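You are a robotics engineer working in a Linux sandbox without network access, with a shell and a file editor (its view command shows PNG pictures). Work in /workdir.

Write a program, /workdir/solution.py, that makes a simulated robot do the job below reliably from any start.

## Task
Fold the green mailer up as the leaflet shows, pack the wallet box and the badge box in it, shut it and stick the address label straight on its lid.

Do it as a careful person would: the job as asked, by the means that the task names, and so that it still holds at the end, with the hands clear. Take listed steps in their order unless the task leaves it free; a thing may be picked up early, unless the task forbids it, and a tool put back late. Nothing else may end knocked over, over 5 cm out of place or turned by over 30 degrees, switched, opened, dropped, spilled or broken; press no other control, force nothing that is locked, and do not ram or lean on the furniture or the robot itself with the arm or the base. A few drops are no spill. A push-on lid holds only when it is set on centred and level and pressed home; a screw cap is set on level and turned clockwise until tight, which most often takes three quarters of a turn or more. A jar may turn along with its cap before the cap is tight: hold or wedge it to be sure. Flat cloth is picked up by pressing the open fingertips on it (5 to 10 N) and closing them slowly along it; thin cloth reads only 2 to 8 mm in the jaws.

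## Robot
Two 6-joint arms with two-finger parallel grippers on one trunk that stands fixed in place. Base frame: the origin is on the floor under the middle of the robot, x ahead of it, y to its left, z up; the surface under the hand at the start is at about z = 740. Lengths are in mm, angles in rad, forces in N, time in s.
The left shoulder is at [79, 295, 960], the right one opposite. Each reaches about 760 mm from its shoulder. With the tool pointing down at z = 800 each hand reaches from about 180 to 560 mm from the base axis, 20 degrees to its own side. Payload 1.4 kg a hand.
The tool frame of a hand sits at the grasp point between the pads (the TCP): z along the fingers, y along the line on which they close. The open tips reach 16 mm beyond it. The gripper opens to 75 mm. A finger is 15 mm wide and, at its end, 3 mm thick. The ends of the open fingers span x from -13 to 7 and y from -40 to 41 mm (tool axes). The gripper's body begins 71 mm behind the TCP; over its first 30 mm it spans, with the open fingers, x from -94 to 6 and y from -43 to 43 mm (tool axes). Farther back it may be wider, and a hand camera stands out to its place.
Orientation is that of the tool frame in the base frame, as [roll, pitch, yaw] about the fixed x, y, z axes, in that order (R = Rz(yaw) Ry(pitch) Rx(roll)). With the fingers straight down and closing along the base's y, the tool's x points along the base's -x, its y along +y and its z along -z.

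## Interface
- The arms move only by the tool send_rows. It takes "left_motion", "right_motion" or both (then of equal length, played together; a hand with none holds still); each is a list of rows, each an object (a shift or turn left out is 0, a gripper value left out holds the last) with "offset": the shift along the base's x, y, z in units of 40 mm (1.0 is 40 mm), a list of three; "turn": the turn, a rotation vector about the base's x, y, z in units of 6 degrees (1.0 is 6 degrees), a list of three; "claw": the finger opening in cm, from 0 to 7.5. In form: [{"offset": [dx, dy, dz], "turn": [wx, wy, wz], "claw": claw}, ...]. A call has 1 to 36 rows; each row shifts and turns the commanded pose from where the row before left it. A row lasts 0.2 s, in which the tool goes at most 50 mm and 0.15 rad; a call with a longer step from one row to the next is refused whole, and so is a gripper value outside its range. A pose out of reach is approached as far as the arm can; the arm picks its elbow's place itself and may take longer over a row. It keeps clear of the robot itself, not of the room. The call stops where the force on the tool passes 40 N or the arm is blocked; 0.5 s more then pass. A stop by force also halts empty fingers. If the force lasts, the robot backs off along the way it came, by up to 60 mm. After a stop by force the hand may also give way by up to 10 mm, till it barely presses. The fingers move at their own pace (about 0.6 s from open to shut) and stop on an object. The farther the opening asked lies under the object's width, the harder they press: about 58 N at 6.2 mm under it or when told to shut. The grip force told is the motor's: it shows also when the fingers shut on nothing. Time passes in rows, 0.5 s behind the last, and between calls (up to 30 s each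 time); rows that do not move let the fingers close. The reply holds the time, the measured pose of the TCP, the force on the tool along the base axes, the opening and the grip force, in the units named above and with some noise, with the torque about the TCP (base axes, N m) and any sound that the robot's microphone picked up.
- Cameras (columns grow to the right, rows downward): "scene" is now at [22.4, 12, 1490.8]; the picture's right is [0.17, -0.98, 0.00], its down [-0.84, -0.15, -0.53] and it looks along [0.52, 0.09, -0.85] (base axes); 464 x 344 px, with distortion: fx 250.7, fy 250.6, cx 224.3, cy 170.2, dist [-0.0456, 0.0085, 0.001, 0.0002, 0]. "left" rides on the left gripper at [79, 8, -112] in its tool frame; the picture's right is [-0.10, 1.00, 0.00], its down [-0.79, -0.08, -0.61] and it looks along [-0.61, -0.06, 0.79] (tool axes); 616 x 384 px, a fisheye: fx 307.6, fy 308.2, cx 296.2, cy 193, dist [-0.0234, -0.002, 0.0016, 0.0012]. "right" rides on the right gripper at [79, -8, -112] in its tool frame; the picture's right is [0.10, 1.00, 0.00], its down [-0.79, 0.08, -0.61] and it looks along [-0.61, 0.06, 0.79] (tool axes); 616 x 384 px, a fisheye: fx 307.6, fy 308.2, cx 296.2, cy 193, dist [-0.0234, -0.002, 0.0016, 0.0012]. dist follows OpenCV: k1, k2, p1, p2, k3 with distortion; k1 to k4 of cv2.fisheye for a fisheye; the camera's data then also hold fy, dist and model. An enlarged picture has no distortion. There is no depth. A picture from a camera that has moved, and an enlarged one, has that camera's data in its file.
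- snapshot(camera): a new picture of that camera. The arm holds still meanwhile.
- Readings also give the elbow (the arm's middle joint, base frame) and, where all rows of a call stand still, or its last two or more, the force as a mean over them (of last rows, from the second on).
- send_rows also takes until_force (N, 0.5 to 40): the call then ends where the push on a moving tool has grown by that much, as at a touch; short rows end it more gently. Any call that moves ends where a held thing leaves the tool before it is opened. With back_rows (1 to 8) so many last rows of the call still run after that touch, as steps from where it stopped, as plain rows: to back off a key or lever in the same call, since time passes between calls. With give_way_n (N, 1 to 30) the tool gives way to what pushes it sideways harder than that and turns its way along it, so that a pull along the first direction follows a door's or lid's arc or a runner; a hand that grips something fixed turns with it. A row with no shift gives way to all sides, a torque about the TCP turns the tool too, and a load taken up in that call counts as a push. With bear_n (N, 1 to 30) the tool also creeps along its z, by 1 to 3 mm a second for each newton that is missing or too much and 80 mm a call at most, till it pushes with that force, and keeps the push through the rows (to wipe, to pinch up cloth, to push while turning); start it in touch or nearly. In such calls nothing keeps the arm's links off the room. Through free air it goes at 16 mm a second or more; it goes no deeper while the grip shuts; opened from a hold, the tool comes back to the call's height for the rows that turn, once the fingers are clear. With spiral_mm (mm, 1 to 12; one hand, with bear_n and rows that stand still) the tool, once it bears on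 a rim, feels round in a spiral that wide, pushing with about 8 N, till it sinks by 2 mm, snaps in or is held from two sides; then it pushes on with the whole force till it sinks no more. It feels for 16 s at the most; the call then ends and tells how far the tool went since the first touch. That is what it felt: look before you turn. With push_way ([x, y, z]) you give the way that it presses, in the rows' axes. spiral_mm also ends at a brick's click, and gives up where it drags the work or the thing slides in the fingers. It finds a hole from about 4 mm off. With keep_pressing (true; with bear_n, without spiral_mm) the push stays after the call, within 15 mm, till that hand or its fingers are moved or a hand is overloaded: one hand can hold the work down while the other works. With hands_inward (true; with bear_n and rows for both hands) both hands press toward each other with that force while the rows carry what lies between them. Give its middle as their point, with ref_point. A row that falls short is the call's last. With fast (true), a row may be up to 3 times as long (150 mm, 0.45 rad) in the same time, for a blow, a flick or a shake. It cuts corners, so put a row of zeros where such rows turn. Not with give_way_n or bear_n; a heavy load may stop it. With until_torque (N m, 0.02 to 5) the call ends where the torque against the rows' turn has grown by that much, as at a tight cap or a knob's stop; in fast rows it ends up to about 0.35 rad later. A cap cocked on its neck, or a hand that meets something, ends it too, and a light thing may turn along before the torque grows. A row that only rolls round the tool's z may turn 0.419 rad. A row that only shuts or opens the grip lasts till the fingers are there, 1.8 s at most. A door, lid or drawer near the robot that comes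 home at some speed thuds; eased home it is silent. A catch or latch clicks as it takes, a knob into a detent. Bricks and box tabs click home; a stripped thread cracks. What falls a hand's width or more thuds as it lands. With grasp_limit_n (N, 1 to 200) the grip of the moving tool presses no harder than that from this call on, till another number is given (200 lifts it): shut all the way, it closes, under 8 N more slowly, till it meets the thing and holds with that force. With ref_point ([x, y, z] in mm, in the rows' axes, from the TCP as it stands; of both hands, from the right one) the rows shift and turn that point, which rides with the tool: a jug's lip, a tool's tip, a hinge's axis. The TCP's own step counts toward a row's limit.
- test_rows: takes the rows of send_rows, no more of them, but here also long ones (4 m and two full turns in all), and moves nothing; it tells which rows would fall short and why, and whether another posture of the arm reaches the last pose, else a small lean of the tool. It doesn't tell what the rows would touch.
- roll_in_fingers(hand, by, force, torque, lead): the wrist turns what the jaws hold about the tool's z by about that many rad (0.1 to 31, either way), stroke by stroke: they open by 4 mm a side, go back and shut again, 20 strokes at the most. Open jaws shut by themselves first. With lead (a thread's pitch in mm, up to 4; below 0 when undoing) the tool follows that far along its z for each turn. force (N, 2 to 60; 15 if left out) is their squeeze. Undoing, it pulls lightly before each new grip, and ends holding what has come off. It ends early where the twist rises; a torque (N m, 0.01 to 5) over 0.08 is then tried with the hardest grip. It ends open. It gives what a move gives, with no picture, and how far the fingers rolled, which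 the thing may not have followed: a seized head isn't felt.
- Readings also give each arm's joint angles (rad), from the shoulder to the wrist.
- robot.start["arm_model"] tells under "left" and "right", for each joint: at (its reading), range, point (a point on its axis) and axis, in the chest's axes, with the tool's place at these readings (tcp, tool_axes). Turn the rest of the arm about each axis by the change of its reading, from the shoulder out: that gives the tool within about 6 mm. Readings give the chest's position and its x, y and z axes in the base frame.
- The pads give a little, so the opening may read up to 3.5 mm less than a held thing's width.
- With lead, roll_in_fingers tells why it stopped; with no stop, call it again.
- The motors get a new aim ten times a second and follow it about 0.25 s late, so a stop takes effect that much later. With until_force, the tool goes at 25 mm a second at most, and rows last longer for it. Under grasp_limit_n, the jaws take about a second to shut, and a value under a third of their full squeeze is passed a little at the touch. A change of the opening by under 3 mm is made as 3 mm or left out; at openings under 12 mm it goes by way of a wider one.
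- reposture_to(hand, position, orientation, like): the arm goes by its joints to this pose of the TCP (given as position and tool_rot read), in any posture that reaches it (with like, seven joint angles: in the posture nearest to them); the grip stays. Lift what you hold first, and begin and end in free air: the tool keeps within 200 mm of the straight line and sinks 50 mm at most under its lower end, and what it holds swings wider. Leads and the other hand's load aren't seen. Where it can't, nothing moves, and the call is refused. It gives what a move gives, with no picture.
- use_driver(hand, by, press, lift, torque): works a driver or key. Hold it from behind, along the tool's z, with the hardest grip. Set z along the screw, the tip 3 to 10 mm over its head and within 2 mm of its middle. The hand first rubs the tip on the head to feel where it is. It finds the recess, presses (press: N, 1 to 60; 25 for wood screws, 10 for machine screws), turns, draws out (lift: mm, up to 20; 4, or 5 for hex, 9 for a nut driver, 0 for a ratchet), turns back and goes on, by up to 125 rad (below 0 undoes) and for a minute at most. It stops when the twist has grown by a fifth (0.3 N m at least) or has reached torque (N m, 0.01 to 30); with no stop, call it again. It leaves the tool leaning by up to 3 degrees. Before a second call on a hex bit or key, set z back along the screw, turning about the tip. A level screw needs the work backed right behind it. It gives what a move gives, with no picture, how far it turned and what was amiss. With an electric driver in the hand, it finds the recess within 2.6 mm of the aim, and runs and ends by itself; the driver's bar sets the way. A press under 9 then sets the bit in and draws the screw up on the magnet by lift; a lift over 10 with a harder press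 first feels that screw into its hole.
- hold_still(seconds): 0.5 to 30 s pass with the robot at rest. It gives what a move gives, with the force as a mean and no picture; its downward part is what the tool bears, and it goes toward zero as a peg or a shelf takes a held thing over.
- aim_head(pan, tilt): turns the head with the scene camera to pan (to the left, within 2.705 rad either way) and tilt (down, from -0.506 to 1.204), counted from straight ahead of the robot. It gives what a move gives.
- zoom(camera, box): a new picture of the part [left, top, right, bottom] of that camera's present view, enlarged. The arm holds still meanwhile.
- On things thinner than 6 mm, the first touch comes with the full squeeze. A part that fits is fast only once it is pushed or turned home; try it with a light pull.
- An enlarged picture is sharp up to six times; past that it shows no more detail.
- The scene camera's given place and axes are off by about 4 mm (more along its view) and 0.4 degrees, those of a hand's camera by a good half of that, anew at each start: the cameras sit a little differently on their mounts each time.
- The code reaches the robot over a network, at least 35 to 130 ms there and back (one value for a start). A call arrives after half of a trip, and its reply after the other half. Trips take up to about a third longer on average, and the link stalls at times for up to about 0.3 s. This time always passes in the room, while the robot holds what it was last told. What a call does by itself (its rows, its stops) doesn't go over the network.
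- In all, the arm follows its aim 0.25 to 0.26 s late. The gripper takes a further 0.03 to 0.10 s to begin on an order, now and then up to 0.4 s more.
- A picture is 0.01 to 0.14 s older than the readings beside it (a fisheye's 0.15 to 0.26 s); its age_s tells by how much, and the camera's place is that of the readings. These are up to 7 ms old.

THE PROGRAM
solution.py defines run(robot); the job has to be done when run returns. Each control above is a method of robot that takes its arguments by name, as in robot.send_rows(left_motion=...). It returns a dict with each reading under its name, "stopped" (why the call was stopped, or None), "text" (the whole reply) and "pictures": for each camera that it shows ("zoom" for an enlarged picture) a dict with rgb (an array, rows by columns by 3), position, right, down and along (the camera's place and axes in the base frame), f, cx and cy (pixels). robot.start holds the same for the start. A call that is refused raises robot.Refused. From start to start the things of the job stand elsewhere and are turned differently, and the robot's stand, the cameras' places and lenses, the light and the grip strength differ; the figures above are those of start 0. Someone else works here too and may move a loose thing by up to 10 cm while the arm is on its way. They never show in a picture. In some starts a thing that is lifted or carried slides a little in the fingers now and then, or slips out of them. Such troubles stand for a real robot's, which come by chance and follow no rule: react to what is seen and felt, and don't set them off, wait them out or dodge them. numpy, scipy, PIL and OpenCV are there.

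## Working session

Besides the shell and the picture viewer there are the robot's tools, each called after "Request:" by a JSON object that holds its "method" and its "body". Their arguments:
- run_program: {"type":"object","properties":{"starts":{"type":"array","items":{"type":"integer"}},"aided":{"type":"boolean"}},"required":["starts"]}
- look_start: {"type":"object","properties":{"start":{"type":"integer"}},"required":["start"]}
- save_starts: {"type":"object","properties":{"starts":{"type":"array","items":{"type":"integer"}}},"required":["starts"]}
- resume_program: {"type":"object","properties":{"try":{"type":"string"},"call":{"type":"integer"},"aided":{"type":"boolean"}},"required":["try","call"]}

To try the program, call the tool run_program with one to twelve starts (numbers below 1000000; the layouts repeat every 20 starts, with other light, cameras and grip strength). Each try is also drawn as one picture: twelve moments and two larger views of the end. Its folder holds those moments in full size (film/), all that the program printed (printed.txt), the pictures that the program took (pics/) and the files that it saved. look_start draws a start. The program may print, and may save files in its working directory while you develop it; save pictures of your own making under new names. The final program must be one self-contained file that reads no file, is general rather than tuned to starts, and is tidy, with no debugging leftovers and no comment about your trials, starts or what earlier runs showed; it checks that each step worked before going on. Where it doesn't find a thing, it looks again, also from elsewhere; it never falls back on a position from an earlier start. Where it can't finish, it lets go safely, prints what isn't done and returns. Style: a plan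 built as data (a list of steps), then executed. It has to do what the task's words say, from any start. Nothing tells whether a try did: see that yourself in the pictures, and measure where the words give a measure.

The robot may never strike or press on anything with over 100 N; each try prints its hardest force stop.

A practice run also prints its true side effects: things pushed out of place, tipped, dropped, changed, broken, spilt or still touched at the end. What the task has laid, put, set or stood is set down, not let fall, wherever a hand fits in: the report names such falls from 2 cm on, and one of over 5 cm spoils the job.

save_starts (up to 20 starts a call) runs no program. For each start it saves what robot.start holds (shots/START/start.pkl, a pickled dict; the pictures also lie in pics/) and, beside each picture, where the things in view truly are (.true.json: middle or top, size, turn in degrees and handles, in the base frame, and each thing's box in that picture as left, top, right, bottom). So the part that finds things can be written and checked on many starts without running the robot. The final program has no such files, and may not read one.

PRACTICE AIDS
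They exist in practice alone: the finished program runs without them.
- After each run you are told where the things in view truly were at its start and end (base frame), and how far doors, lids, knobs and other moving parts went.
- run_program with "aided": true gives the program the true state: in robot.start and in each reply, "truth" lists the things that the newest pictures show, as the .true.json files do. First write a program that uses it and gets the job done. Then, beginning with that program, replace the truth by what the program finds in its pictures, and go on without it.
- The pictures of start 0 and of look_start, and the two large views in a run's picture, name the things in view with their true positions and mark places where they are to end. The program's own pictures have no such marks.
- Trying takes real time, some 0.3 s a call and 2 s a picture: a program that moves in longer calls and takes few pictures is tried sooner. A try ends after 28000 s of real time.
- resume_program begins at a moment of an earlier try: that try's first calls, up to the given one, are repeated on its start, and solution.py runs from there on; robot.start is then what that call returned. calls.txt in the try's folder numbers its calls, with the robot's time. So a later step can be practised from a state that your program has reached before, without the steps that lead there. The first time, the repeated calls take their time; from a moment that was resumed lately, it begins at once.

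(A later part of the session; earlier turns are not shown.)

Request:
{"method": "resume_program", "body": {"try": "091_start5", "call": 258, "aided": true}}

```text
start 5: the program ran to its end; ended at 1053 s after 79 calls; force stops 0; side effects: none; picture: runs/098_start5/film.png
truly, at the start (base frame, mm): green mailer middle [334.0, 62.0, 741.0], turned -57.0 degrees; wallet box middle [323.0, 293.0, 749.0], turned 141.0 degrees; green mailer inside top [338.0, 64.0, 743.0], turned -57.0 degrees; badge box middle [627.0, 306.0, 748.0], turned -71.0 degrees; address label middle [329.0, -351.0, 815.0], turned -79.0 degrees; green mailer left back ear middle [346.0, 191.0, 741.0], turned to 0.0 degrees (shut 90.0, open 0.0); green mailer left lid wing middle [420.0, 227.0, 741.0], turned to 0.0 degrees (shut 90.0, open 0.0); green mailer left outer wall middle [274.0, 158.0, 741.0], turned to -0.0 degrees (shut 90.0, open 0.0); green mailer left wall top middle [256.0, 185.0, 741.0], turned to -0.0 degrees (shut 90.0, open 0.0); green mailer back wall middle [403.0, 106.0, 741.0], turned to -0.0 degrees (shut 90.0, open 0.0); green mailer left inner wall middle [239.0, 212.0, 741.0], turned to -0.0 degrees (shut 90.0, open 0.0); green mailer right front ear middle [322.0, -67.0, 741.0], turned to -0.0 degrees (shut 90.0, open 0.0); green mailer front wall middle [266.0, 19.0, 741.0], turned to 0.0 degrees (shut 90.0, open 0.0); green mailer lid middle [470.0, 149.0, 741.0], turned to -0.0 degrees (shut 90.0, open 0.0); green mailer right outer wall middle [395.0, -33.0, 741.0], turned to -0.0 degrees (shut 90.0, open 0.0); green mailer left front ear middle [212.0, 106.0, 741.0], turned to -0.0 degrees (shut 90.0, open 0.0)
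truly, at the end (base frame, mm): green mailer middle [406.0, 9.0, 742.0], turned -89.0 degrees; wallet box middle [321.0, 396.0, 749.0], turned 142.0 degrees; green mailer inside top [410.0, 9.0, 743.0], turned -89.0 degrees; badge box middle [501.0, 394.0, 748.0], turned -72.0 degrees; address label middle [329.0, -351.0, 815.0], turned -79.0 degrees; label feeder middle [369.0, -343.0, 777.0], turned -79.0 degrees; green mailer right inner wall middle [411.0, -169.0, 743.0], turned to 0.3 degrees (shut 90.0, open 0.0); hanger bar middle [425.0, -746.0, 746.0], turned 180.0 degrees; green mailer left lid wing middle [455.0, 103.0, 851.0], turned to -3.8 degrees (shut 90.0, open 0.0); green mailer right wall top middle [410.0, -137.0, 742.0], turned to 0.1 degrees (shut 90.0, open 0.0); green mailer left wall top middle [404.0, 89.0, 800.0], turned to 95.0 degrees (shut 90.0, open 0.0); green mailer right lid wing middle [459.0, -84.0, 851.0], turned to 0.0 degrees (shut 90.0, open 0.0); green mailer left front ear middle [374.0, 88.0, 770.0], turned to 89.4 degrees (shut 90.0, open 0.0); green mailer left outer wall middle [404.0, 92.0, 771.0], turned to 89.5 degrees (shut 90.0, open 0.0); green mailer right front ear middle [378.0, -78.0, 770.0], turned to 73.7 degrees (shut 90.0, open 0.0); green mailer right outer wall middle [409.0, -104.0, 742.0], turned to 0.8 degrees (shut 90.0, open 0.0)
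truly, parts that move: green mailer left back ear turns from 90 (shut) to 0 (open) degrees: 0 at the start, 0 to 98.1 on the way, 89.4 at the end; green mailer left lid wing turns from 90 (shut) to 0 (open) degrees: 0 at the start, -3.8 to 0 on the way, -3.8 at the end; green mailer left outer wall turns from 90 (shut) to 0 (open) degrees: -0 at the start, -0 to 92.6 on the way, 89.5 at the end; green mailer left wall top turns from 90 (shut) to 0 (open) degrees: -0 at the start, -0.3 to 95.7 on the way, 95 at the end; green mailer back wall turns from 90 (shut) to 0 (open) degrees: -0 at the start, -0 to 91.3 on the way, 91.3 at the end; green mailer left inner wall turns from 90 (shut) to 0 (open) degrees: -0 at the start, -0 to 107.4 on the way, 84.3 at the end; green mailer right front ear turns from 90 (shut) to 0 (open) degrees: -0 at the start, -0 to 79 on the way, 73.7 at the end; green mailer front wall turns from 90 (shut) to 0 (open) degrees: 0 at the start, 0 to 88.4 on the way, 88.4 at the end
STOPPED STOP
```

```bash
cd /workdir && G='^==|^SEEN|^T |PRINT|DRAG|   !' tools/s.sh 098; cat tools/s.sh; cat dev/x_dev.py
```

```text
#### 098_start5
== 258 close left side t856
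 DRAG to [410 10] -90
SEEN BW=69? L=4? LW=1 RW=2? [405 8] -90 [408, 10, 742] -90 fit 10
T (-42,70,29,58,3,0) in -35,67 w58.2 f3,1 93 35 51 76 72b
T ears 75.7 72b w0 [408, 10, 741] [21 9 47]
T ears 75.7 72b w0 [407, 10, 741] [21 10 68]
T ears 75.7 72b w0 [407, 10, 741] [23 9 93]
T ears 75.7 72b w0 [407, 10, 741] [23 7 116]
T ears 75.7 72b w0 [407, 10, 741] [23 7 115]
T ears 75.7 72b w0 [407, 10, 741] [27 5 115]
T ears 75.7 72l w0 [407, 10, 741] [34 1 111]
T ears 75.7 72l w0 [407, 10, 741] [37 -4 106]
T ears 75.7 72l w0 [407, 9, 741] [41 -9 102]
T ears 75.7 72l w0 [407, 9, 741] [46 -13 100]
T ears 75.7 72b w0 [407, 9, 741] [50 -17 98]
T ears 75.7 72b w0 [407, 9, 741] [53 -22 97]
T ears 75.7 72b w0 [407, 9, 741] [55 -23 98]
T ears 75.7 72b w0 [407, 9, 741] [57 -29 95]
T ears 75.7 72b w72 [407, 9, 741] [59 -32 95]
T ears 75.7 72b w72 [407, 9, 741] [60 -34 95]
T ears 75.7 72b w72 [407, 9, 741] [60 -34 98]
T ears 75.7 72b w72 [407, 9, 741] [62 -36 99]
T ears 75.7 72b w72 [407, 9, 741] [64 -39 98]
T ears 75.7 72b w72 [407, 9, 741] [64 -39 101]
T ears 75.7 72b w72 [407, 9, 741] [66 -42 100]
T ears 75.7 72b w72 [407, 9, 741] [67 -41 102]
T ears 75.7 72b w72 [407, 9, 741] [68 -42 103]
T ears 75.7 72b w72 [407, 9, 741] [68 -41 105]
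T ears 75.7 72b w72 [407, 9, 741] [70 -41 105]
T ears 75.7 72b w72 [407, 9, 741] [71 -40 106]
T ears 75.7 72b w72 [407, 9, 741] [72 -38 107]
T ears 75.7 72b w72 [407, 9, 741] [72 -38 109]
T ears 75.7 72b w72 [407, 9, 741] [74 -36 110]
T ears 75.7 72b w72 [407, 9, 741] [76 -33 110]
T ears 75.7 72b w72 [407, 9, 741] [78 -31 111]
T ears 75.7 72b w72 [407, 8, 741] [79 -28 113]
T ears 75.7 72b w72 [407, 8, 741] [80 -25 113]
T ears 75.7 72b w72 [407, 8, 741] [84 -21 113]
T ears 75.7 72b w72 [407, 8, 741] [85 -16 114]
T ears 75.7 72b w72 [407, 8, 741] [88 -13 113]
T ears 75.7 72b w72 [407, 8, 741] [91 -11 112]
T ears 75.7 72b w72 [407, 8, 741] [96 -6 112]
T ears 75.7 72b w72 [406, 8, 741] [99 -5 109]
T ears 75.7 72b w72 [406, 8, 741] [99 -5 109]
T ears 75.7 71l w72 [406, 8, 741] [92 3 102]
T ears 75.7 71l w72 [406, 8, 741] [82 1 92]
T ears 75.7 71l w72 [406, 8, 741] [71 0 84]
T ears 75.7 71l w72 [406, 8, 741] [71 0 84]
T ears 77.6 69r w72 [406, 8, 741] [75 -3 58]
T ears 77.9 69r w71 [406, 8, 741] [75 -3 56]
T ears 77.9 88l w33 [406, 8, 741] [75 -3 48]
T ears 77.9 89l w20 [406, 8, 741] [73 -2 45]
T (-22,48,55,41,22,1) in -20,44 w41 f20,5 88 93 42 ? 90l
T (-8.5,14,0,0,3,0) in -16,18 w14.4 f8,0 90 72 99 tab -15,3.6 85 91r
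T (-14,13,0,16,0,0) in -12,9 w15.7 f-0,0 90 72 107 tab -7.6,3.2 85 91r
 ! 330 ['heard: click']
T (-22,48,55,41,22,1) in -20,45 w40.6 f21,6 90 95 84 tab -7.5,0.5 88 91r
T (8,105,50,58,0,0) in 10,108 w58.2 f0,0 90 95 84 tab -7.5,0.5 ? 90l
SEEN FW=89? BW=89? LFE=89 LBE=89? LOW=89 LWT=89(95) LIW=89? LW=-2 [404 6] -89 [406, 9, 742] -89 fit 7,7
PRINT STOPPED STOP
#!/bin/bash
# summary of runs: tools/s.sh 087 [starts]
r=$1; shift
for d in $( [ $# -gt 0 ] && for s in "$@"; do echo /workdir/runs/${r}_start$s; done || ls -d /workdir/runs/${r}_start* ); do echo "#### $(basename $d)"
grep -E "${G:-^==|^SEEN|^LID|PRINT|DRAG|^AT|  IN|edges|   !}" $d/log.txt | sed -e 's/  */ /g' -e 's/\[ /[/g' -e 's/\.0\b//g' -e 's/\.\([] ]\)/\1/g' -e 's/ the / /g' -e 's/ cpu[0-9]*//' | cut -c1-${W:-150} | tail -${T:-400}; grep -A8 Traceback $d/log.txt >/dev/null && grep -B7 'PRINT CRASH' $d/log.txt | grep -v '[~^][~^]'; done

FINE=[False]
_move=Rig.move
def _logged(rig,paths,step=30.0,slips=0,**o):
    o['slips']=slips
    fr=sys._getframe(1); tag=fr.f_code.co_name
    n=len(next(iter(paths.values())))
    groups=[{s:p[i:i+1] for s,p in paths.items()} for i in range(n)] if FINE[0] and tag not in('travel','press','let_go') else [paths]
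    for g in groups:
        try: _move(rig,g,step,**o)
        finally:
            for s in g:
                if tag not in('travel','let_go','press') or np.linalg.norm(rig.arms[s].miss())>9: brief(rig,s,tag)
Rig.move=_logged
_last=['']
def brief(rig,side,tag):
    a=rig.arms[side]; F=inv(HANDS[0].mailer.place) if HANDS else np.eye(4); R=F[:3,:3]; I=lambda v:','.join(str(int(round(x))) for x in v)
    now=set(re.sub(r'\.\d','',rig.robot.angles()).replace(', ',',').replace('] ',']').split()); d=' '.join(sorted(now-set(_last[0]))); _last[0]=now
    log(rig.robot.calls,tag[:5],side[0],I(carry(F,a.tip())),'m'+I(R@a.miss()),'f'+I(R@a.push()),f'w{a.width:.0f}',d)
import re
HANDS=[]
_need=Hands.need
def need(h,score,what):
    if type(h) is Hands: log('  need',what,round(float(score),2))
    _need(h,score,what)
Hands.need=need
TN={n:n for n in PANELS}|{'flap':'tuck flap','left wing':'left lid wing','right wing':'right lid wing'}
short=lambda n:''.join(w[0] for w in n.split()).upper()
PICS=[]
_best=Fit.best
def best(f,shifts):
    r=_best(f,shifts); PICS.append((f.view,r[0],r[1])); return r
Fit.best=best
def seen(h,tag,c0,m=None):
    R=h.rig.robot; t=R.truth
    tr={n:t[TN[n]]['now'] for n in PANELS if 'now' in t.get(TN[n],{}) and t[TN[n]]['call']>c0}
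    m=t.get('green mailer',{})
    old=getattr(h,'_ang',{}); h._ang=dict(h.mailer.angles)
    log(tag,' '.join(f"{short(n)}={a:.0f}"+(f"({tr[n]:.0f})" if n in tr and abs(tr[n]-a)>3 else '' if n in tr else '?') for n,a in h.mailer.angles.items() if abs(a-old.get(n,0))>3 or abs(tr.get(n,a)-a)>10),h.mailer.place[:2,3].round(),round(yaw_of(h.mailer.place)),m.get('centre'),m.get('yaw'),'fit',','.join(f'{p[1]*1000:.0f}' for p in PICS))
    if PICS:
        v=PICS[-1][0]; v.mailer=(h.mailer.place,h.mailer.angles); keep(v,f'{R.calls:03d}{tag}')
    PICS.clear()
def wrap_look(f,tag):
    def g(h,*a):
        c0=h.rig.robot.calls
        try: f(h,*a)
        finally: seen(h,tag,c0)
    return g
look=wrap_look(look,'SEEN'); look_at_lid=wrap_look(look_at_lid,'LID')
def off(h,name,place,per=180):
    t=h.rig.robot.truth.get(name)
    log('AT',name,place[:2,3].round(),round(yaw_of(place)),t and (place[:2,3]-t['centre'][:2]).round(),t and round(wrap(yaw_of(place)-t['yaw'],per),1),t and t['tilt'])
_fb=find_box
def find_box(h,n): _fb(h,n); off(h,n,h.things[n].frame)
_fl=find_label
def find_label(h): _fl(h); off(h,'address label',h.label,360)
_co=come_over
def come_over(h,n,tool,claw):
    if type(h) is not Hands: return _co(h,n,tool,claw)
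    c=h.rig.robot.calls; _l=h.rig.look
    def lk(cam): v=_l(cam); keep(v,f'{c:03d}over'); return v
    h.rig.look=lk
    try: d=_co(h,n,tool,claw)
    finally: del h.rig.look
    log('  over',gap(h.things[n].frame,d@h.things[n].frame)*[1,1,1,57,57,57]); return d
_drag=drag
def drag(h,goal):
    if type(h) is Hands: log('  DRAG to',goal[:2,3].round(),round(yaw_of(goal)))
    _drag(h,goal)
_attempt=attempt
STOP=[None]; PLAN=[]
def attempt(h,step):
    R=h.rig.robot
    if STOP[0] and STOP[0] in step.what: raise Trouble('STOP')
    if h.mailer is not None: HANDS[:]=[h]; h.left_groups=len(PLAN); save(f'{R.calls:03d}',rig=h.rig,hands=h)
    log('==',R.calls,step.what,f"t{R.last.get('clock',0):.0f} cpu{time.process_time():.0f}")
    ok=_attempt(h,step)
    if step.what.startswith('find'): log('edges',h.near,h.left,'leaflet',h.things['leaflet'].frame[:2,3],round(yaw_of(h.things['leaflet'].frame))); keep(h.rig.scene,'scene')
    if 'pack' in step.what or 'label' in step.what:
        n='address label' if 'label' in step.what else step.act[1]; t=R.truth.get(n); M=R.truth.get('green mailer')
        if t and M: log('  IN',n,carry(inv(flat(*M['centre'][:2],M['yaw'])),t['centre']),wrap(t['yaw']-M['yaw'],180),t['tilt'],t['foot_top_z'])
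    return ok
def print(*a): log('PRINT',*a); sys.stdout.write(' '.join(map(str,a))[:150]+'\n')
def go(robot,path=None,stop=None,fine=False):
    STOP[0]=stop; FINE[0]=fine; PLAN[:]=make_plan()
    h=resume(robot,path) if path else Hands(Rig(Spy(robot)))
    if path: del PLAN[:-h.left_groups]
    try: execute(h,PLAN); print('DONE')
    except (Trouble,robot.Refused) as t: h.clear(); print('STOPPED',t)
    except Exception as e: log(traceback.format_exc()); print('CRASH',repr(e))
    h.left_groups=len(PLAN); save(f'{h.rig.robot.calls:03d}x',rig=h.rig,hands=h)
    if PLAN: away(h)
def store(h,name): save(name,rig=h.rig,hands=h)
def resume(robot,path):
    d=restore(robot,path); rig=d['rig']
    for s,a in rig.arms.items():
        if not hasattr(a,'wanted'):
            j=a.chain(np.zeros(6))[1]; a.shoulder=np.r_[j[0,:2],j[1,2]]; a.wanted=np.zeros(3); a.claw=a.width
    for s,a in rig.arms.items(): a.adrift=getattr(a,'adrift',False); a.posture=list(robot.start[s+'_joint angles'])
    if not hasattr(rig,'head_error'):
        P=inv(rig.scene_error)@rig.scene.pose; rig.scene.told=P; rig.scene.camera='scene'; rig.head_error=inv(P)@rig.scene.pose; rig.pan=0
    h=d.get('hands') or Hands(rig,Mailer(d['blank'])); HANDS[:]=[h]
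    h.latched=getattr(h,'latched',set(n for s in SIDES if h.mailer.angles[s+' outer wall']>80 for n in (*closed_side(s),'front wall','back wall'))); h.mailer=h.mailer.folded(dict.fromkeys(h.latched,89)); h.room=AMPLE; h.pinch=getattr(h,'pinch',None); h.floor=getattr(h,'floor',CARD); h.near=getattr(h,'near',290); h.left=getattr(h,'left',594)
    h.things={n:Solid(s.name,s.frame,s.outline,s.low,s.high) for n,s in h.things.items()}; h.mailer=Mailer(h.mailer.place,h.mailer.angles)
    return h
def true_things(h):
    t=h.rig.robot.truth
    for n in ('wallet box','badge box','label feeder'):
        if n in t: x=t[n]; h.things[n]=block(n,flat(*x['centre'][:2],x['yaw']),x['size'])
def shot(h,name,side=None,pts=None):
    m=h.mailer; pts=carry(m.place,[(-110,-70,0),(-110,70,90),(110,70,0),(110,-70,90)] if pts is None else pts)
    keep(h.rig.zoom(h.rig.scene,pts),name+'_s'); log('  shot',name,h.rig.robot.angles())
    if side: keep(h.rig.look(side),name+'_h')
def variant():
    import fcntl
    with open('/workdir/dev/variant.txt','r+') as f:
        fcntl.flock(f,fcntl.LOCK_EX); w=f.read().split(); f.seek(0); f.truncate(); f.write(' '.join(w[1:] or w))
    log('VARIANT',w[0]); return w[0]
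def away(h):
    h.rig.robot.aim_head(pan=2.5,tilt=-0.4)
```

```bash
cd /workdir && cat dev/d_look.py dev/f_pack.py dev/g_label.py
```

```text
# ---------------------------------------------------------------- looking

def without_arms(hands, view):
    """A view with the arms marked as hiding what lies behind them."""
    for arm in hands.arms.values():
        points = balls(arm, arm.tool(), arm.width)
        hide(view, np.vstack([points, points[-7:-2] + 45 * UP]), np.r_[RADII, RADII[-7:-2]] * 1.15 + 4)
    return view


def lookout(hands, side, target, heading, steep, distance, width=0.0):
    """A pose in which a hand's camera looks at a target along about a heading and downward by so many degrees."""
    arm, tools = hands.arms[side], []
    toward = unit((arm.shoulder - target) * (1, 1, 0))
    for shift, extra in ((0, 0), (40, 0), (0, 10), (80, 0), (40, 15), (120, 0), (80, 25)):
        rot = turn(UP, heading) @ turn((0, 1, 0), steep + extra + 24 - 90) @ pointing()
        sight = turn(UP, heading) @ turn((0, 1, 0), steep + extra) @ (distance, 0, 0)
        tool = holding(rot, arm.mount[:3, 3], target + shift * toward - sight)
        tools.append(raised(tool, max(0, TABLE + 60 - carry(tool, TIP)[2])))
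    scores = ease(arm, np.array(tools), width, [], other=hands.filled(OTHER[side]))
    for solid in hands.solids():
        scores = np.minimum(scores, (solid.distance(balls(arm, np.array(tools), width)) - RADII).min(1) / 40)
    return tools[(scores > 0.7).argmax()] if scores.max() > 0.7 else None


def bearing(arm, point):
    return np.degrees(np.arctan2(*(point - arm.shoulder)[1::-1]))


def views(hands):
    """Pictures of the table: from the head, turned this way and that, and then from each hand."""
    for pan in (0, 0.3, -0.3):
        hands.rig.aim_head(pan)
        yield without_arms(hands, hands.rig.look("scene"))
    for side, arm in hands.arms.items():
        target = np.array([430, 230 * arm.sign, TABLE])
        tool = lookout(hands, side, target, bearing(arm, target), 70, 380)
        if tool is not None:
            hands.travel(side, tool)
            yield without_arms(hands, hands.rig.look(side))
            hands.draw_back(side)


def search(hands, name, finder):
    """What a finder makes of the first picture in which it finds something."""
    for view in views(hands):
        found = finder(view)
        if found is not None:
            hands.draw_back()
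            hands.rig.aim_head(0)
            return found
    raise Trouble(f"the {name} isn't to be seen")


def on_table(hands, right=-650):
    """Marks the cells of the table, up to some y on the right, that are within reach."""
    return (np.abs(XS - hands.near - 260) < 280) * ((YS < hands.left + 20) & (YS > right))[:, None]


def close_look(hands, view, solid, tint, margin=12):
    """The pose of a thing of some tint from an enlarged picture, or None if it isn't about where the solid is."""
    close = without_arms(hands, hands.rig.zoom(view, solid.corners(), margin))
    corners = carry(inv(solid.frame), solid.corners())
    place, share = match(close, Tints(close).votes(tint), corners, solid.frame)
    return place if share > 0.4 else None


def find_label(hands):
    def finder(view):
        place, score = spot_label(view, on_table(hands))
        return close_look(hands, view, block("label", place, LABEL), "white") if score > 0.3 else None

    hands.label = search(hands, "label", finder)
    hands.things["feeder"] = block("feeder", hands.label @ pose((0, 40, -FEEDER[2])), FEEDER)


def find_box(hands, name):
    def finder(view):
        if "feeder" in hands.things:
            hide(view, block("feeder", hands.things["feeder"].frame, np.add(FEEDER, 16)).corners())
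        place, score = spot_box(view, name, on_table(hands, -450))
        return close_look(hands, view, block(name, place, GOODS[name]), COLOURS[name]) if score > 0.3 else None

    hands.things[name] = block(name, search(hands, name, finder), GOODS[name])


def find_boxes(hands):
    for name in GOODS:
        find_box(hands, name)


def come_over(hands, name, tool, claw):
    """Bring the left hand over a box and see that this still lies where it did."""
    hands.travel("left", tool, claw)
    view, box = without_arms(hands, hands.rig.look("left")), hands.things[name]
    place, share = match(view, Tints(view).votes(COLOURS[name]), carry(inv(box.frame), box.corners()), box.frame)
    if share < 0.15 or np.linalg.norm(carry(place @ inv(box.frame), box.corners()) - box.corners(), axis=1).max() > 14:
        raise Trouble(f"the {name} isn't where it was")
    return place @ inv(box.frame)


def find_blank(hands):
    """Find the flat blank, the edges of the table and the leaflet."""
    def finder(view):
        place = spot_blank(view)
        if place is not None:
            hands.near, hands.left = table_edges(view)
            leaflet = spot_leaflet(view, place)[0]
            hands.things["leaflet"] = block("leaflet", leaflet, (430, 120, 290))
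        return place

    hands.mailer = Mailer(search(hands, "green mailer", finder))


def look(hands, before=None, unsure=()):
    """See where the mailer lies and how it is folded: as expected, as before, or otherwise at the creases named."""
    expected = hands.mailer
    shapes = [expected]
    if before is not None and before.angles != expected.angles:
        shapes.append(before.folded({name: expected.angles[name] for name in hands.latched}))
    corners = np.vstack([solid.corners() for shape in shapes + [expected.folded({name: angle}) for name in unsure for angle in (0, 45, 90)]
                         for solid in shape.solids()])

    def finder(view, margin=35, shifts=tuple(product((-60, 0, 60), (-60, 0, 60), (-0.3, 0, 0.3)))):
        close = hands.rig.zoom(view, corners, margin)
        misfit, mailer = min((Fit(close, shape, unsure, hands.latched).best(shifts) for shape in shapes), key=lambda fit: fit[0])
        return mailer if misfit < 0.03 else None

    hands.mailer = finder(hands.rig.scene, 8, [(0, 0, 0)]) or search(hands, "green mailer", finder)


def look_at_lid(hands):
    """From above a lid that is ajar looks shut, so look at it from the side."""
    m = hands.mailer
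    for side, swing in product(SIDES, (10, 30, 50)):
        heading = yaw_of(m.place) + 90 + (90 - swing) * WAY[side]
        tool = lookout(hands, side, m.at("base", 0, 0, WALL + 25), heading, 18, 250)
        if tool is not None:
            hands.travel(side, tool)
            close = hands.rig.zoom(hands.rig.look(side), np.vstack([solid.corners() for lid in (30, 90) for solid in m.folded({"lid": lid}).solids()]))
            misfit, seen = Fit(close, m, ("lid",), hands.latched).best([(0, 0, 0)])
            hands.draw_back(side)
            if misfit < 0.03:
                hands.mailer = m.folded({"lid": min(seen.angles["lid"], 90)})
                return
    raise Trouble("the lid can't be made out")


def look_for_box(hands, name):
    """See whether a box lies in the mailer, or else where it does lie."""
    m, size = hands.mailer, GOODS[name]
    if m.angles["left outer wall"] > 80:
        mouth = block("mouth", m.place, (146, 98, WALL), WALL).corners()
        close = hands.rig.zoom(hands.rig.scene, mouth, 25)
        hide(close, mouth)
        if (getattr(Tints(close), COLOURS[name]) * close.hidden).sum() / close.hidden.sum() > 0.3 * size[0] * size[1] / (146 * 98):
            hands.floor += size[2]
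            del hands.things[name]
            return
    find_box(hands, name)


def look_for_label(hands):
    """See whether the label lies on the lid, or else where it does lie."""
    if hands.pinch is None:
        place = close_look(hands, hands.rig.scene, block("label", hands.mailer.place @ ON_LID, LABEL), "white", 25)
        if place is None:
            find_label(hands)
        else:
            hands.label = place


# Each sighting: how far the camera is swung round the blank, how steeply it looks down, and from how far.
TOUR = ((0, 62, 270), (-70, 55, 230), (-35, 85, 240), (35, 45, 230), (80, 70, 230), (30, 88, 210), (0, 45, 200))


def calibrate(hands):
    """Look at the flat blank from many sides, to learn where the hands and the cameras truly are."""
    rig = hands.rig
    scene = rig.look("scene")
    close = rig.zoom(scene, carry(hands.mailer.place, rim(OUTLINE)[0]))
    from_head = sight_blank(close, hands.mailer.place, 2)
    if from_head is None:
        raise Trouble("the outline of the blank can't be made out")
    calibration = Calibration(rig, level(close.pose @ inv(from_head[0])))
    for side, arm in rig.arms.items():
        middle, count = carry(calibration.blank, (0, 40, 0)), 0
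        for swing, steep, distance in TOUR:
            tool = lookout(hands, side, middle, bearing(arm, middle) + swing * arm.sign, steep, distance)
            if tool is not None:
                hands.travel(side, tool)
                count += calibration.add(side, rig.look(side))
        hands.draw_back(side)
        if count < 3:
            raise Trouble(f"the {side} hand's camera doesn't see enough of the blank")
    hands.mailer = Mailer(calibration.blank)
    rig.head_error = inv(scene.told) @ calibration.blank @ from_head[0] @ inv(close.pose) @ scene.pose
    rig.look("scene")


# ---------------------------------------------------------------- packing

def box_routes(start, stops, goal, tilt=0):
    """Poses of a box on its way through some stops to a goal, where it is tilted, for each way round that it can turn."""
    places = np.array([start[:3, 3], *stops, goal[:3, 3]])
    lengths = np.linalg.norm(np.diff(places, axis=0), axis=1)
    places = np.vstack([places[:1]] + [np.linspace(a, b, int(length / 45) + 2)[1:]
                                       for a, b, length in zip(places, places[1:], lengths)])
    gone = np.r_[0, np.linalg.norm(np.diff(places[:, :2], axis=0), axis=1).cumsum()]
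    shares = np.minimum(gone / max(gone[-1] - 150, gone[-1] / 2, 1), 1)
    least = wrap(yaw_of(goal) - yaw_of(start), 180)
    return [pose(places, turn(goal[:3, 0], shares * tilt) @ turn(UP, yaw_of(start) + shares * by))
            for by in (least, least - 180 * np.sign(least))]


def plan_carry(hands, name, routes):
    """The ease of the best grasp and route for a box, and the tool's poses along it."""
    width = GOODS[name][1]
    rots = np.concatenate([turn((0, 1, 0), face * np.arange(-30, 51, 10)) @ pointing(face=(face, 0, 0)) for face in (1, -1)])
    grasps = hand_on(rots, (0, 0, 5) + 6 * rots[:, :, 2] * (1, 1, 0))
    options = []
    for route in routes:
        paths = route @ grasps[:, None]
        scores = hands.rate("left", np.concatenate([raised(paths[:, :1], 30), paths], 1),
                            [75, 75] + [width + 4] * (len(route) - 1), touched=(name, "front wall", "back wall", "lid"))
        merits = np.minimum(scores, 0.8) - 0.2 * rots[:, 2, 2] - 0.01 * len(options)
        options.append((merits.max(), scores[merits.argmax()], paths[merits.argmax()]))
    return max(options, key=lambda option: option[0])[1:]


def carry_box(hands, name, path):
    """Take a box across its width, carry it low and set it down."""
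    rig, arm, width = hands.rig, hands.arms["left"], GOODS[name][1]
    grasp = come_over(hands, name, raised(path[0], 30), 75) @ path[0]
    rig.move({"left": [raised(grasp, 22)]}, step=8)
    rig.settle("left", 3, 2)
    rig.move({"left": [grasp, Mark(grasp, 0, rows=7)]}, step=10, grasp_limit_n=16)
    if abs(arm.width - width) > 5:
        raise Trouble(f"the {name} isn't between the fingers")
    rig.move({"left": list(path[1:-2])}, step=16)
    rig.settle("left", 2, 2)
    if abs(arm.width - width) > 5:
        raise Trouble(f"the {name} slipped out")
    rig.move({"left": [path[-2], Mark(path[-1], force=-1.5 * UP), Mark(path[-1], width + 8, rows=4),
                       raised(path[-1], 20), path[-3]]}, step=8)


def pack(hands, name):
    """Lay a box in the middle of the mailer, on top of what is there."""
    m, start = hands.mailer, hands.things[name].frame
    stops = [start[:3, 3] + 28 * UP] + [m.at("base", *p) for p in ((-215, -20, 32), (-160, -20, 76), (0, -8, 76), (0, 5, 48))]
    score, path = plan_carry(hands, name, box_routes(start, stops, m.place @ pose((0, 13, hands.floor + 7)), 13))
    hands.need(score, f"pack the {name}")
    carry_box(hands, name, path)


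# ---------------------------------------------------------------- shutting

def pinch_lid(hands, side, shapes, other):
    """Hold the upright lid by reaching over its flat wing."""
    way = WAY[side]
    fingers = turn(UP, way * np.arange(-10, 61, 10)) @ (-way, 0, 0)
    grasps = np.concatenate([hand((way * 59, y, CARD / 2), fingers, face * np.cross(fingers, UP))
                             for face in (1, -1) for y in (145, 160, 172)])
    paths = np.stack([shapes[0].frames["lid"] @ grasps @ pose((0, 0, -d)) for d in (95, 45, 0, 0)], 1)
    scores = hands.rate(side, paths, [36, 36, 36, 3], shapes[:1] * 3 + [shapes[-4]], ("lid", f"{side} wing"), other)
    hands.need(scores.max(), "hold the lid")
    outside, _, grasp, _ = paths[scores.argmax()]
    hands.travel(side, outside, 36)
    hands.rig.move({side: [grasp, Mark(grasp, 0, rows=5), Mark(grasp, force=-6 * UP, rows=4)]}, step=12, grasp_limit_n=50)
    return [Mark(grasp, rows=3), Mark(grasp, 36, rows=4), outside]


# The front fingertip's way round the crease of a wing or the flap: outward and forward of the crease, the opening,
# the fold's angle and the push for each 100 mm of crease.
TAB_IN = [(37, 10, 10, 20, 2.4), (33, 20, 20, 37, 2.8), (25, 29, 32, 55, 2.6), (14, 35, 42, 73, 2.2), (0, 36, 46, 93, 2),
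          (-20, 33, 43, 123, 1.8), (-38, 31, 39, 140, 1.5)]
TAB_OUT = [(-38, 27, 30, 150, 0), (-38, 65, 72, 100, 0), (30, 65, 72, 90, 0)]


def fold_tab(hands, side, tab):
    """Funnel a wing or the flap between the jaws, one finger behind the lid, and squeeze it toward the lid."""
    m, rig, holder = hands.mailer.folded({"lid": min(hands.mailer.angles["lid"], 6)}), hands.rig, OTHER[side]
    _, _, at, out = PANELS[tab]
    start, along, length = m.angles[tab], np.cross(out, UP), 1.5 if tab == "flap" else 0.9
    first = [(*(turn(UP, start) @ (r, -off, 0))[:2], 10, start, 0) for r, off in ((60, 30), (38, 14))]
    moments = np.array(first + [moment for moment in TAB_IN if moment[3] > start + 8] + TAB_OUT)
    shapes, widths = [m.folded({tab: angle}) for angle in moments[:, 3]], moments[:, 2]
    places = carry(m.frames["lid"], at + (WAY[side] * 15 * (tab == "flap"), 0, 0) + moments[:, :2] @ (out, UP))
    fingers = turn(UP, np.arange(-45, 46, 7.5)) @ -out
    rots = m.frames["lid"][:3, :3] @ np.concatenate([turn(along, slant) @ pointing(fingers, face * np.cross(fingers, UP))
                                                     for slant in (0, -12, 12) for face in (1, -1)])
    forward = rots[:, None, :, 1] * np.sign(rots[:, None, :, 1] @ m.way(UP, "lid"))[..., None]
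    paths = holding(rots[:, None], TIP, places - forward * widths[:, None] / 2)
    scores = hands.rate(side, paths, widths, shapes, (tab, "lid"))
    best = (np.minimum(scores, 1.1) - np.linspace(0, 0.15, len(scores))).argmax()
    hands.need(scores[best], f"fold the {tab}")
    filled = filling(hands.arms[side], paths[best], 45)
    hands.draw_back(side)
    if tab == "flap":
        leave = pinch_lid(hands, holder, shapes, filled)
    else:
        hold, room = hands.find_hold(holder, [(0, 2), (-20, 2), (20, 2)], shapes, filled)
        hands.need(room, "hold the mailer down")
        hands.press(holder, hold, 11)
        leave = [Mark(hold.tool, rows=2), raised(hold.tool, 25)]
    marks = [Mark(tool, width, shape.way(UP, tab) * push * length, gradual=True)
             for tool, width, shape, push in zip(paths[best], widths, shapes, moments[:, 4])]
    hands.travel(side, marks[0].tool, widths[0])
    rig.follow({side: marks[1:-3]}, slips=2, grasp_limit_n=15)
    rig.move({side: [marks[-3]._replace(rows=4)]}, slips=2)
    rig.wait(12)
    rig.move({side: [marks[-2]._replace(rows=5), marks[-1]]}, step=10, slips=2)
    hands.mailer = shapes[-1]
    hands.draw_back(side)
    rig.move({holder: leave}, step=15)


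def side_holds(mailer, side, outward=80):
    """Poses in which the open fingertips stand on the top of a side wall, clear of the lid's way."""
    way = WAY[side]
    return np.array([holding(mailer.place[:3, :3] @ turn((1, 0, 0), 0) @ turn((0, 1, 0), way * lean) @ pointing(face=(-way, 0, 0)),
                             (7, 0, 16), mailer.at("base", way * outward, 0, WALL + 5 * np.tan(np.radians(lean))))
                     for lean in (15, 22, 30)])


# The jaws astride the lid's front edge: the angles of lid and flap, the hand's tilt, the opening, and the two pushes.
LID_DOWN = [(15, 88, 0, 75, 3, 0), (30, 88, 2, 75, 3.2, 0), (44, 88, 10, 62, 3, 0), (48, 117, 14, 33, 3, 2.6),
            (55, 117, 20, 33, 2.7, 2.6), (62, 117, 27, 33, 2.4, 2.6), (69, 117, 32, 33, 2.2, 2.6),
            (72, 100, 14, 50, 2.4, 0), (78, 92, 5, 75, 2.4, 0), (87, 90, 3, 75, 3, 0)]


def plan_lid(hands, side):
    m, way, holder = hands.mailer, WAY[side], OTHER[side]
    start = m.angles["lid"]
    moments = np.array([(start, 88, start / 5, 75, 0, 0)] * 3 + [moment for moment in LID_DOWN if moment[0] > min(start + 5, 45)])
    shapes, widths = [m.folded({"lid": lid, "flap": flap}) for lid, flap in moments[:, :2]], moments[:, 3]
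    offs, lifts = np.r_[12, 12, 2, np.zeros(len(moments) - 3)], np.r_[50, np.zeros(len(moments) - 1)]
    paths = []
    for x in (0, 20):
        places = np.array([shape.at("lid", way * x, 180, -off) + lift * UP for shape, off, lift in zip(shapes, offs, lifts)])
        for lean in range(0, 51, 10):
            for face in (1, -1):
                rots = m.place[:3, :3] @ turn((1, 0, 0), moments[:, 2]) @ turn((0, 1, 0), way * lean) @ pointing(face=(face, 0, 0))
                back = rots[:, :, 1] * np.sign(rots[:, :, 1] @ m.way((0, 1, 0)))[:, None]
                paths.append(holding(rots, TIP, places - back * widths[:, None] / 2 - 5.5 * np.sin(np.radians(lean)) * rots[:, :, 2]))
    paths, holds, options = np.array(paths), side_holds(m, holder), []
    rooms = hands.rate(holder, np.stack([raised(holds, 25), holds, holds, holds], 1), 50, [m, *shapes[2::len(shapes) // 3][:3]],
                       (*side_walls(holder), f"{holder} front ear", f"{holder} back ear", f"{holder} wing", "lid"))
    for index, (hold, room) in enumerate(zip(holds, rooms)):
        scores = hands.rate(side, paths, widths, shapes, ("lid", "flap"), filling(hands.arms[holder], hold, 50))
        best = (np.minimum(scores, 1) - np.linspace(0, 0.1, len(scores))).argmax()
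        options.append((min(scores[best], room, 0.9), -index, paths[best]))
    score, index, path = max(options, key=lambda option: option[:2])
    marks = [Mark(tool, width, on_lid * shape.way(UP, "lid") + on_flap * shape.way(UP, "flap"), gradual=True)
             for tool, shape, (_, _, _, width, on_lid, on_flap) in zip(path, shapes, moments)]
    return score, side, -index, marks


def shut_lid(hands):
    """Lower the lid with one fingertip while the other holds the flap in, so that it passes inside the front wall."""
    m, rig = hands.mailer, hands.rig
    score, side, index, marks = max((plan_lid(hands, side) for side in SIDES), key=lambda option: option[0])
    hands.need(score, "shut the lid")
    holder = OTHER[side]
    hands.draw_back(side)
    for outward in (81, 77, 73):
        hands.press(holder, Mark(side_holds(m, holder, outward)[index], 50), 15)
        if hands.arms[holder].miss()[2] < 4:
            break
        hands.let_go(holder, 45)
    hands.travel(side, marks[0].tool, 75)
    rig.move({side: marks[1:3]}, step=10)
    rig.follow({side: marks[3:]}, every_way=True, slips=2, grasp_limit_n=12)
    rig.move({side: [marks[-1]._replace(force=-14 * UP, rows=6)]})
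    rig.wait(5)
    hands.mailer = m.folded({"lid": 90, "flap": 90, "left wing": 90, "right wing": 90})


def press_lid(hands):
    """Press the lid home near its front edge, which wedges its flap behind the front wall."""
    m = hands.mailer
    shut = m.folded({"lid": 90})
    rots = ROTATIONS[ROTATIONS[:, 2, 2] < -0.8]
    paths = np.stack([hand_on(rots, place) for place in (m.at("lid", 0, 185, 0) + 20 * UP, shut.at("lid", 0, 185, 0))], 1)
    merits = {side: np.minimum(hands.rate(side, paths, 0, [m, shut], ("lid", "flap")), 1) - 2 * rots[:, 2, 2] for side in SIDES}
    side = max(SIDES, key=lambda side: merits[side].max())
    above, down = paths[merits[side].argmax()]
    hands.need(merits[side].max() + 2 * down[2, 2], "press the lid home")
    force = min(22, strongest(hands.arms[side], down))
    hands.travel(side, above)
    hands.rig.move({side: [Mark(down, force=-2 * UP, rows=4), Mark(down, force=-force * UP, rows=4)]}, step=8)
    hands.rig.wait(4)
    hands.rig.move({side: [Mark(down, rows=3), raised(down, 40)]}, step=8)
    hands.mailer, hands.floor = shut, WALL


# ---------------------------------------------------------------- the label

class Pinch:
    """The jaws on the label's free end, in its frame, with the fingers turned from its length by a slant."""

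    def __init__(self, slant, face):
        self.slant, self.along = slant, turn(UP, slant) @ (0, 1, 0)
        self.point = np.array([14 * np.sin(np.radians(slant)), -28.5, 0])
        self.grip = hand(self.point, self.along, face * np.cross(self.along, UP))

    def tool(self, pitch, height=0.0, back=0.0, width=0.0):
        """The pose with the fingers pitched down and the lower fingertip at a height over the pinch."""
        tipped = about(self.point, np.cross(UP, self.along), pitch)
        return pose(height * UP - back * self.along + width / 2 * tipped[:3, 2]) @ tipped @ self.grip

    def picking(self, pitch):
        under = 14 * np.tan(np.radians(pitch)) + 6
        width = max((under + 10) / np.cos(np.radians(pitch)), 26)
        steps = [(-under, 40, width), (-under, 0, width), (-2, 0, width), (0, 0, 0), (15, -4, 0), (35, -9, 0), (70, -19, 0)]
        return np.array([self.tool(pitch, *step) for step in steps]), [step[2] for step in steps]

    def laying(self, pitch):
        hover = 82 * np.sin(np.radians(pitch)) + 10
        return np.array([self.tool(pitch, *step) for step in ((hover + 25, 0), (hover, 0), (5, 0), (9, 0), (9, 24), (35, 28))])


def best_pitch(hands, frame, paths, widths, touched=()):
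    """The merit and the ease of the best of some paths of the right hand, which get steeper, and its index."""
    scores = hands.rate("right", frame @ np.array(paths), widths, touched=touched)
    merits = np.minimum(scores, 0.8) - 0.06 * np.arange(len(paths))
    return merits.max(), scores[merits.argmax()], merits.argmax()


def plan_label(hands):
    """The best pinch for both taking the label and laying it, with the ease and the hand's pitch for each."""
    options, picks, lays = [], (20, 30, 40, 50), (20, 28, 36)
    for pinch in [hands.pinch] if hands.pinch else [Pinch(slant, face) for slant in range(-75, 76, 15) for face in (1, -1)]:
        paths, widths = zip(*map(pinch.picking, picks))
        picking = best_pitch(hands, hands.label, paths, np.max(widths, 0), ("feeder",))
        if picking[1] > -0.3:
            laying = best_pitch(hands, hands.mailer.place @ ON_LID, list(map(pinch.laying, lays)), 0, ("lid", "flap", "front wall"))
            options.append((min(picking[0], laying[0]) + 0.3 * (picking[0] + laying[0]) - abs(pinch.slant) / 400,
                            min(picking[1], laying[1]), pinch, picks[picking[2]], lays[laying[2]]))
    return max(options, key=lambda option: option[0], default=(0, -1, None, 0, 0))[1:]


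def take_label(hands, pinch, pitch):
    """Pinch the label's free end and peel it off the feeder."""
    rig, (path, widths) = hands.rig, pinch.picking(pitch)
    hands.travel("right", hands.label @ path[0], widths[0])
    place = close_look(hands, rig.scene, block("label", hands.label, LABEL), "white")
    if place is None or np.linalg.norm(gap(place, hands.label)) > 8:
        raise Trouble("the label isn't where it was")
    behind, under, touch, shut, *peel = hands.label @ path
    rig.settle("right", 2, 2)
    rig.move({"right": [under, touch, Mark(shut, 0, rows=8, gradual=True), Mark(shut, rows=3)]}, step=6, grasp_limit_n=25)
    hands.pinch = pinch
    rig.move({"right": peel}, step=5)


def aim_label(hands, hover):
    """With the label held over the lid: see how it lies in the fingers, and give the motion that puts it right."""
    rig, fix = hands.rig, np.eye(4)
    corners = carry(inv(hands.pinch.grip), block("label", pose(), LABEL).corners()[:4])
    meant = carry(hover, corners)
    for _ in range(3):
        rig.move({"right": [fix @ hover]}, step=8)
        rig.settle("right")
        tool = hands.arms["right"].tool()
        close = without_arms(hands, rig.zoom(rig.scene, carry(tool, corners), 12))
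        seen, share = match(close, Tints(close).votes("white"), corners, tool)
        if share < 0.2:
            hands.pinch = None
            raise Trouble("the label isn't between the fingers")
        found = carry(seen, corners)
        shift, skew = (meant - found).mean(0) * (1, 1, 0), np.degrees(np.cross(unit(found[1] - found[0]), unit(meant[1] - meant[0]))[2])
        fix = pose(shift) @ about(found.mean(0), UP, skew) @ fix
        if np.linalg.norm(shift) < 2 and abs(skew) < 1:
            break
    return fix


def lay_label(hands):
    """Lay the label on the lid, and let it go once the other hand holds it down."""
    rig = hands.rig
    score, pinch, pick, lay = plan_label(hands)
    hands.need(score, "take the label to the lid")
    path = hands.mailer.place @ ON_LID @ pinch.laying(lay)
    hold, room = hands.find_hold("left", [(12, 17)], [], filling(hands.arms["right"], path[2:]), 30)
    hands.need(room, "hold the label down")
    if hands.pinch is None:
        take_label(hands, pinch, pick)
    hands.travel("right", path[0])
    _, _, down, opened, away, off = aim_label(hands, path[1]) @ path
    rig.move({"right": [down]}, step=4)
    hands.press("left", hold, 8)
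    hands.pinch = None
    rig.move({"right": [Mark(down, 8, rows=3), opened, away, off]}, step=4, slips=1)
    hands.draw_back("right")
    hands.let_go("left")


def smooth_label(hands):
    """Dab the label down all over, from its middle outward, while the other hand keeps the mailer still."""
    spots = sorted(((x, y) for x in range(-24, 25, 12) for y in np.linspace(-37, 37, 7)), key=np.linalg.norm)
    places = carry(hands.label, np.c_[spots, np.zeros(len(spots))])
    hold, room = hands.find_hold("left", [(-55, 0)], [], np.c_[places + 10 * UP, np.full(len(spots), 8)], 50)
    rots = ROTATIONS[ROTATIONS[:, 2, 2] < -0.75]
    scores = hands.rate("right", np.stack([hand_on(rots, place) for place in places[-4:]], 1), 0,
                        other=filling(hands.arms["left"], hold.tool, 50))
    best = (np.minimum(scores, 0.8) - rots[:, 2, 2]).argmax()
    hands.need(min(room, scores[best]), "smooth the label")
    tools = [hand_on(rots[best], place) for place in places]
    hands.press("left", hold, 10)
    hands.travel("right", raised(tools[0], 20))
    hands.rig.move({"right": [mark for tool in tools for mark in (
        raised(tool, 9), raised(tool, 7), Mark(tool, force=-7 * UP, rows=2), Mark(tool, force=-7 * UP), Mark(raised(tool, 9), rows=2))]}, step=20)
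```

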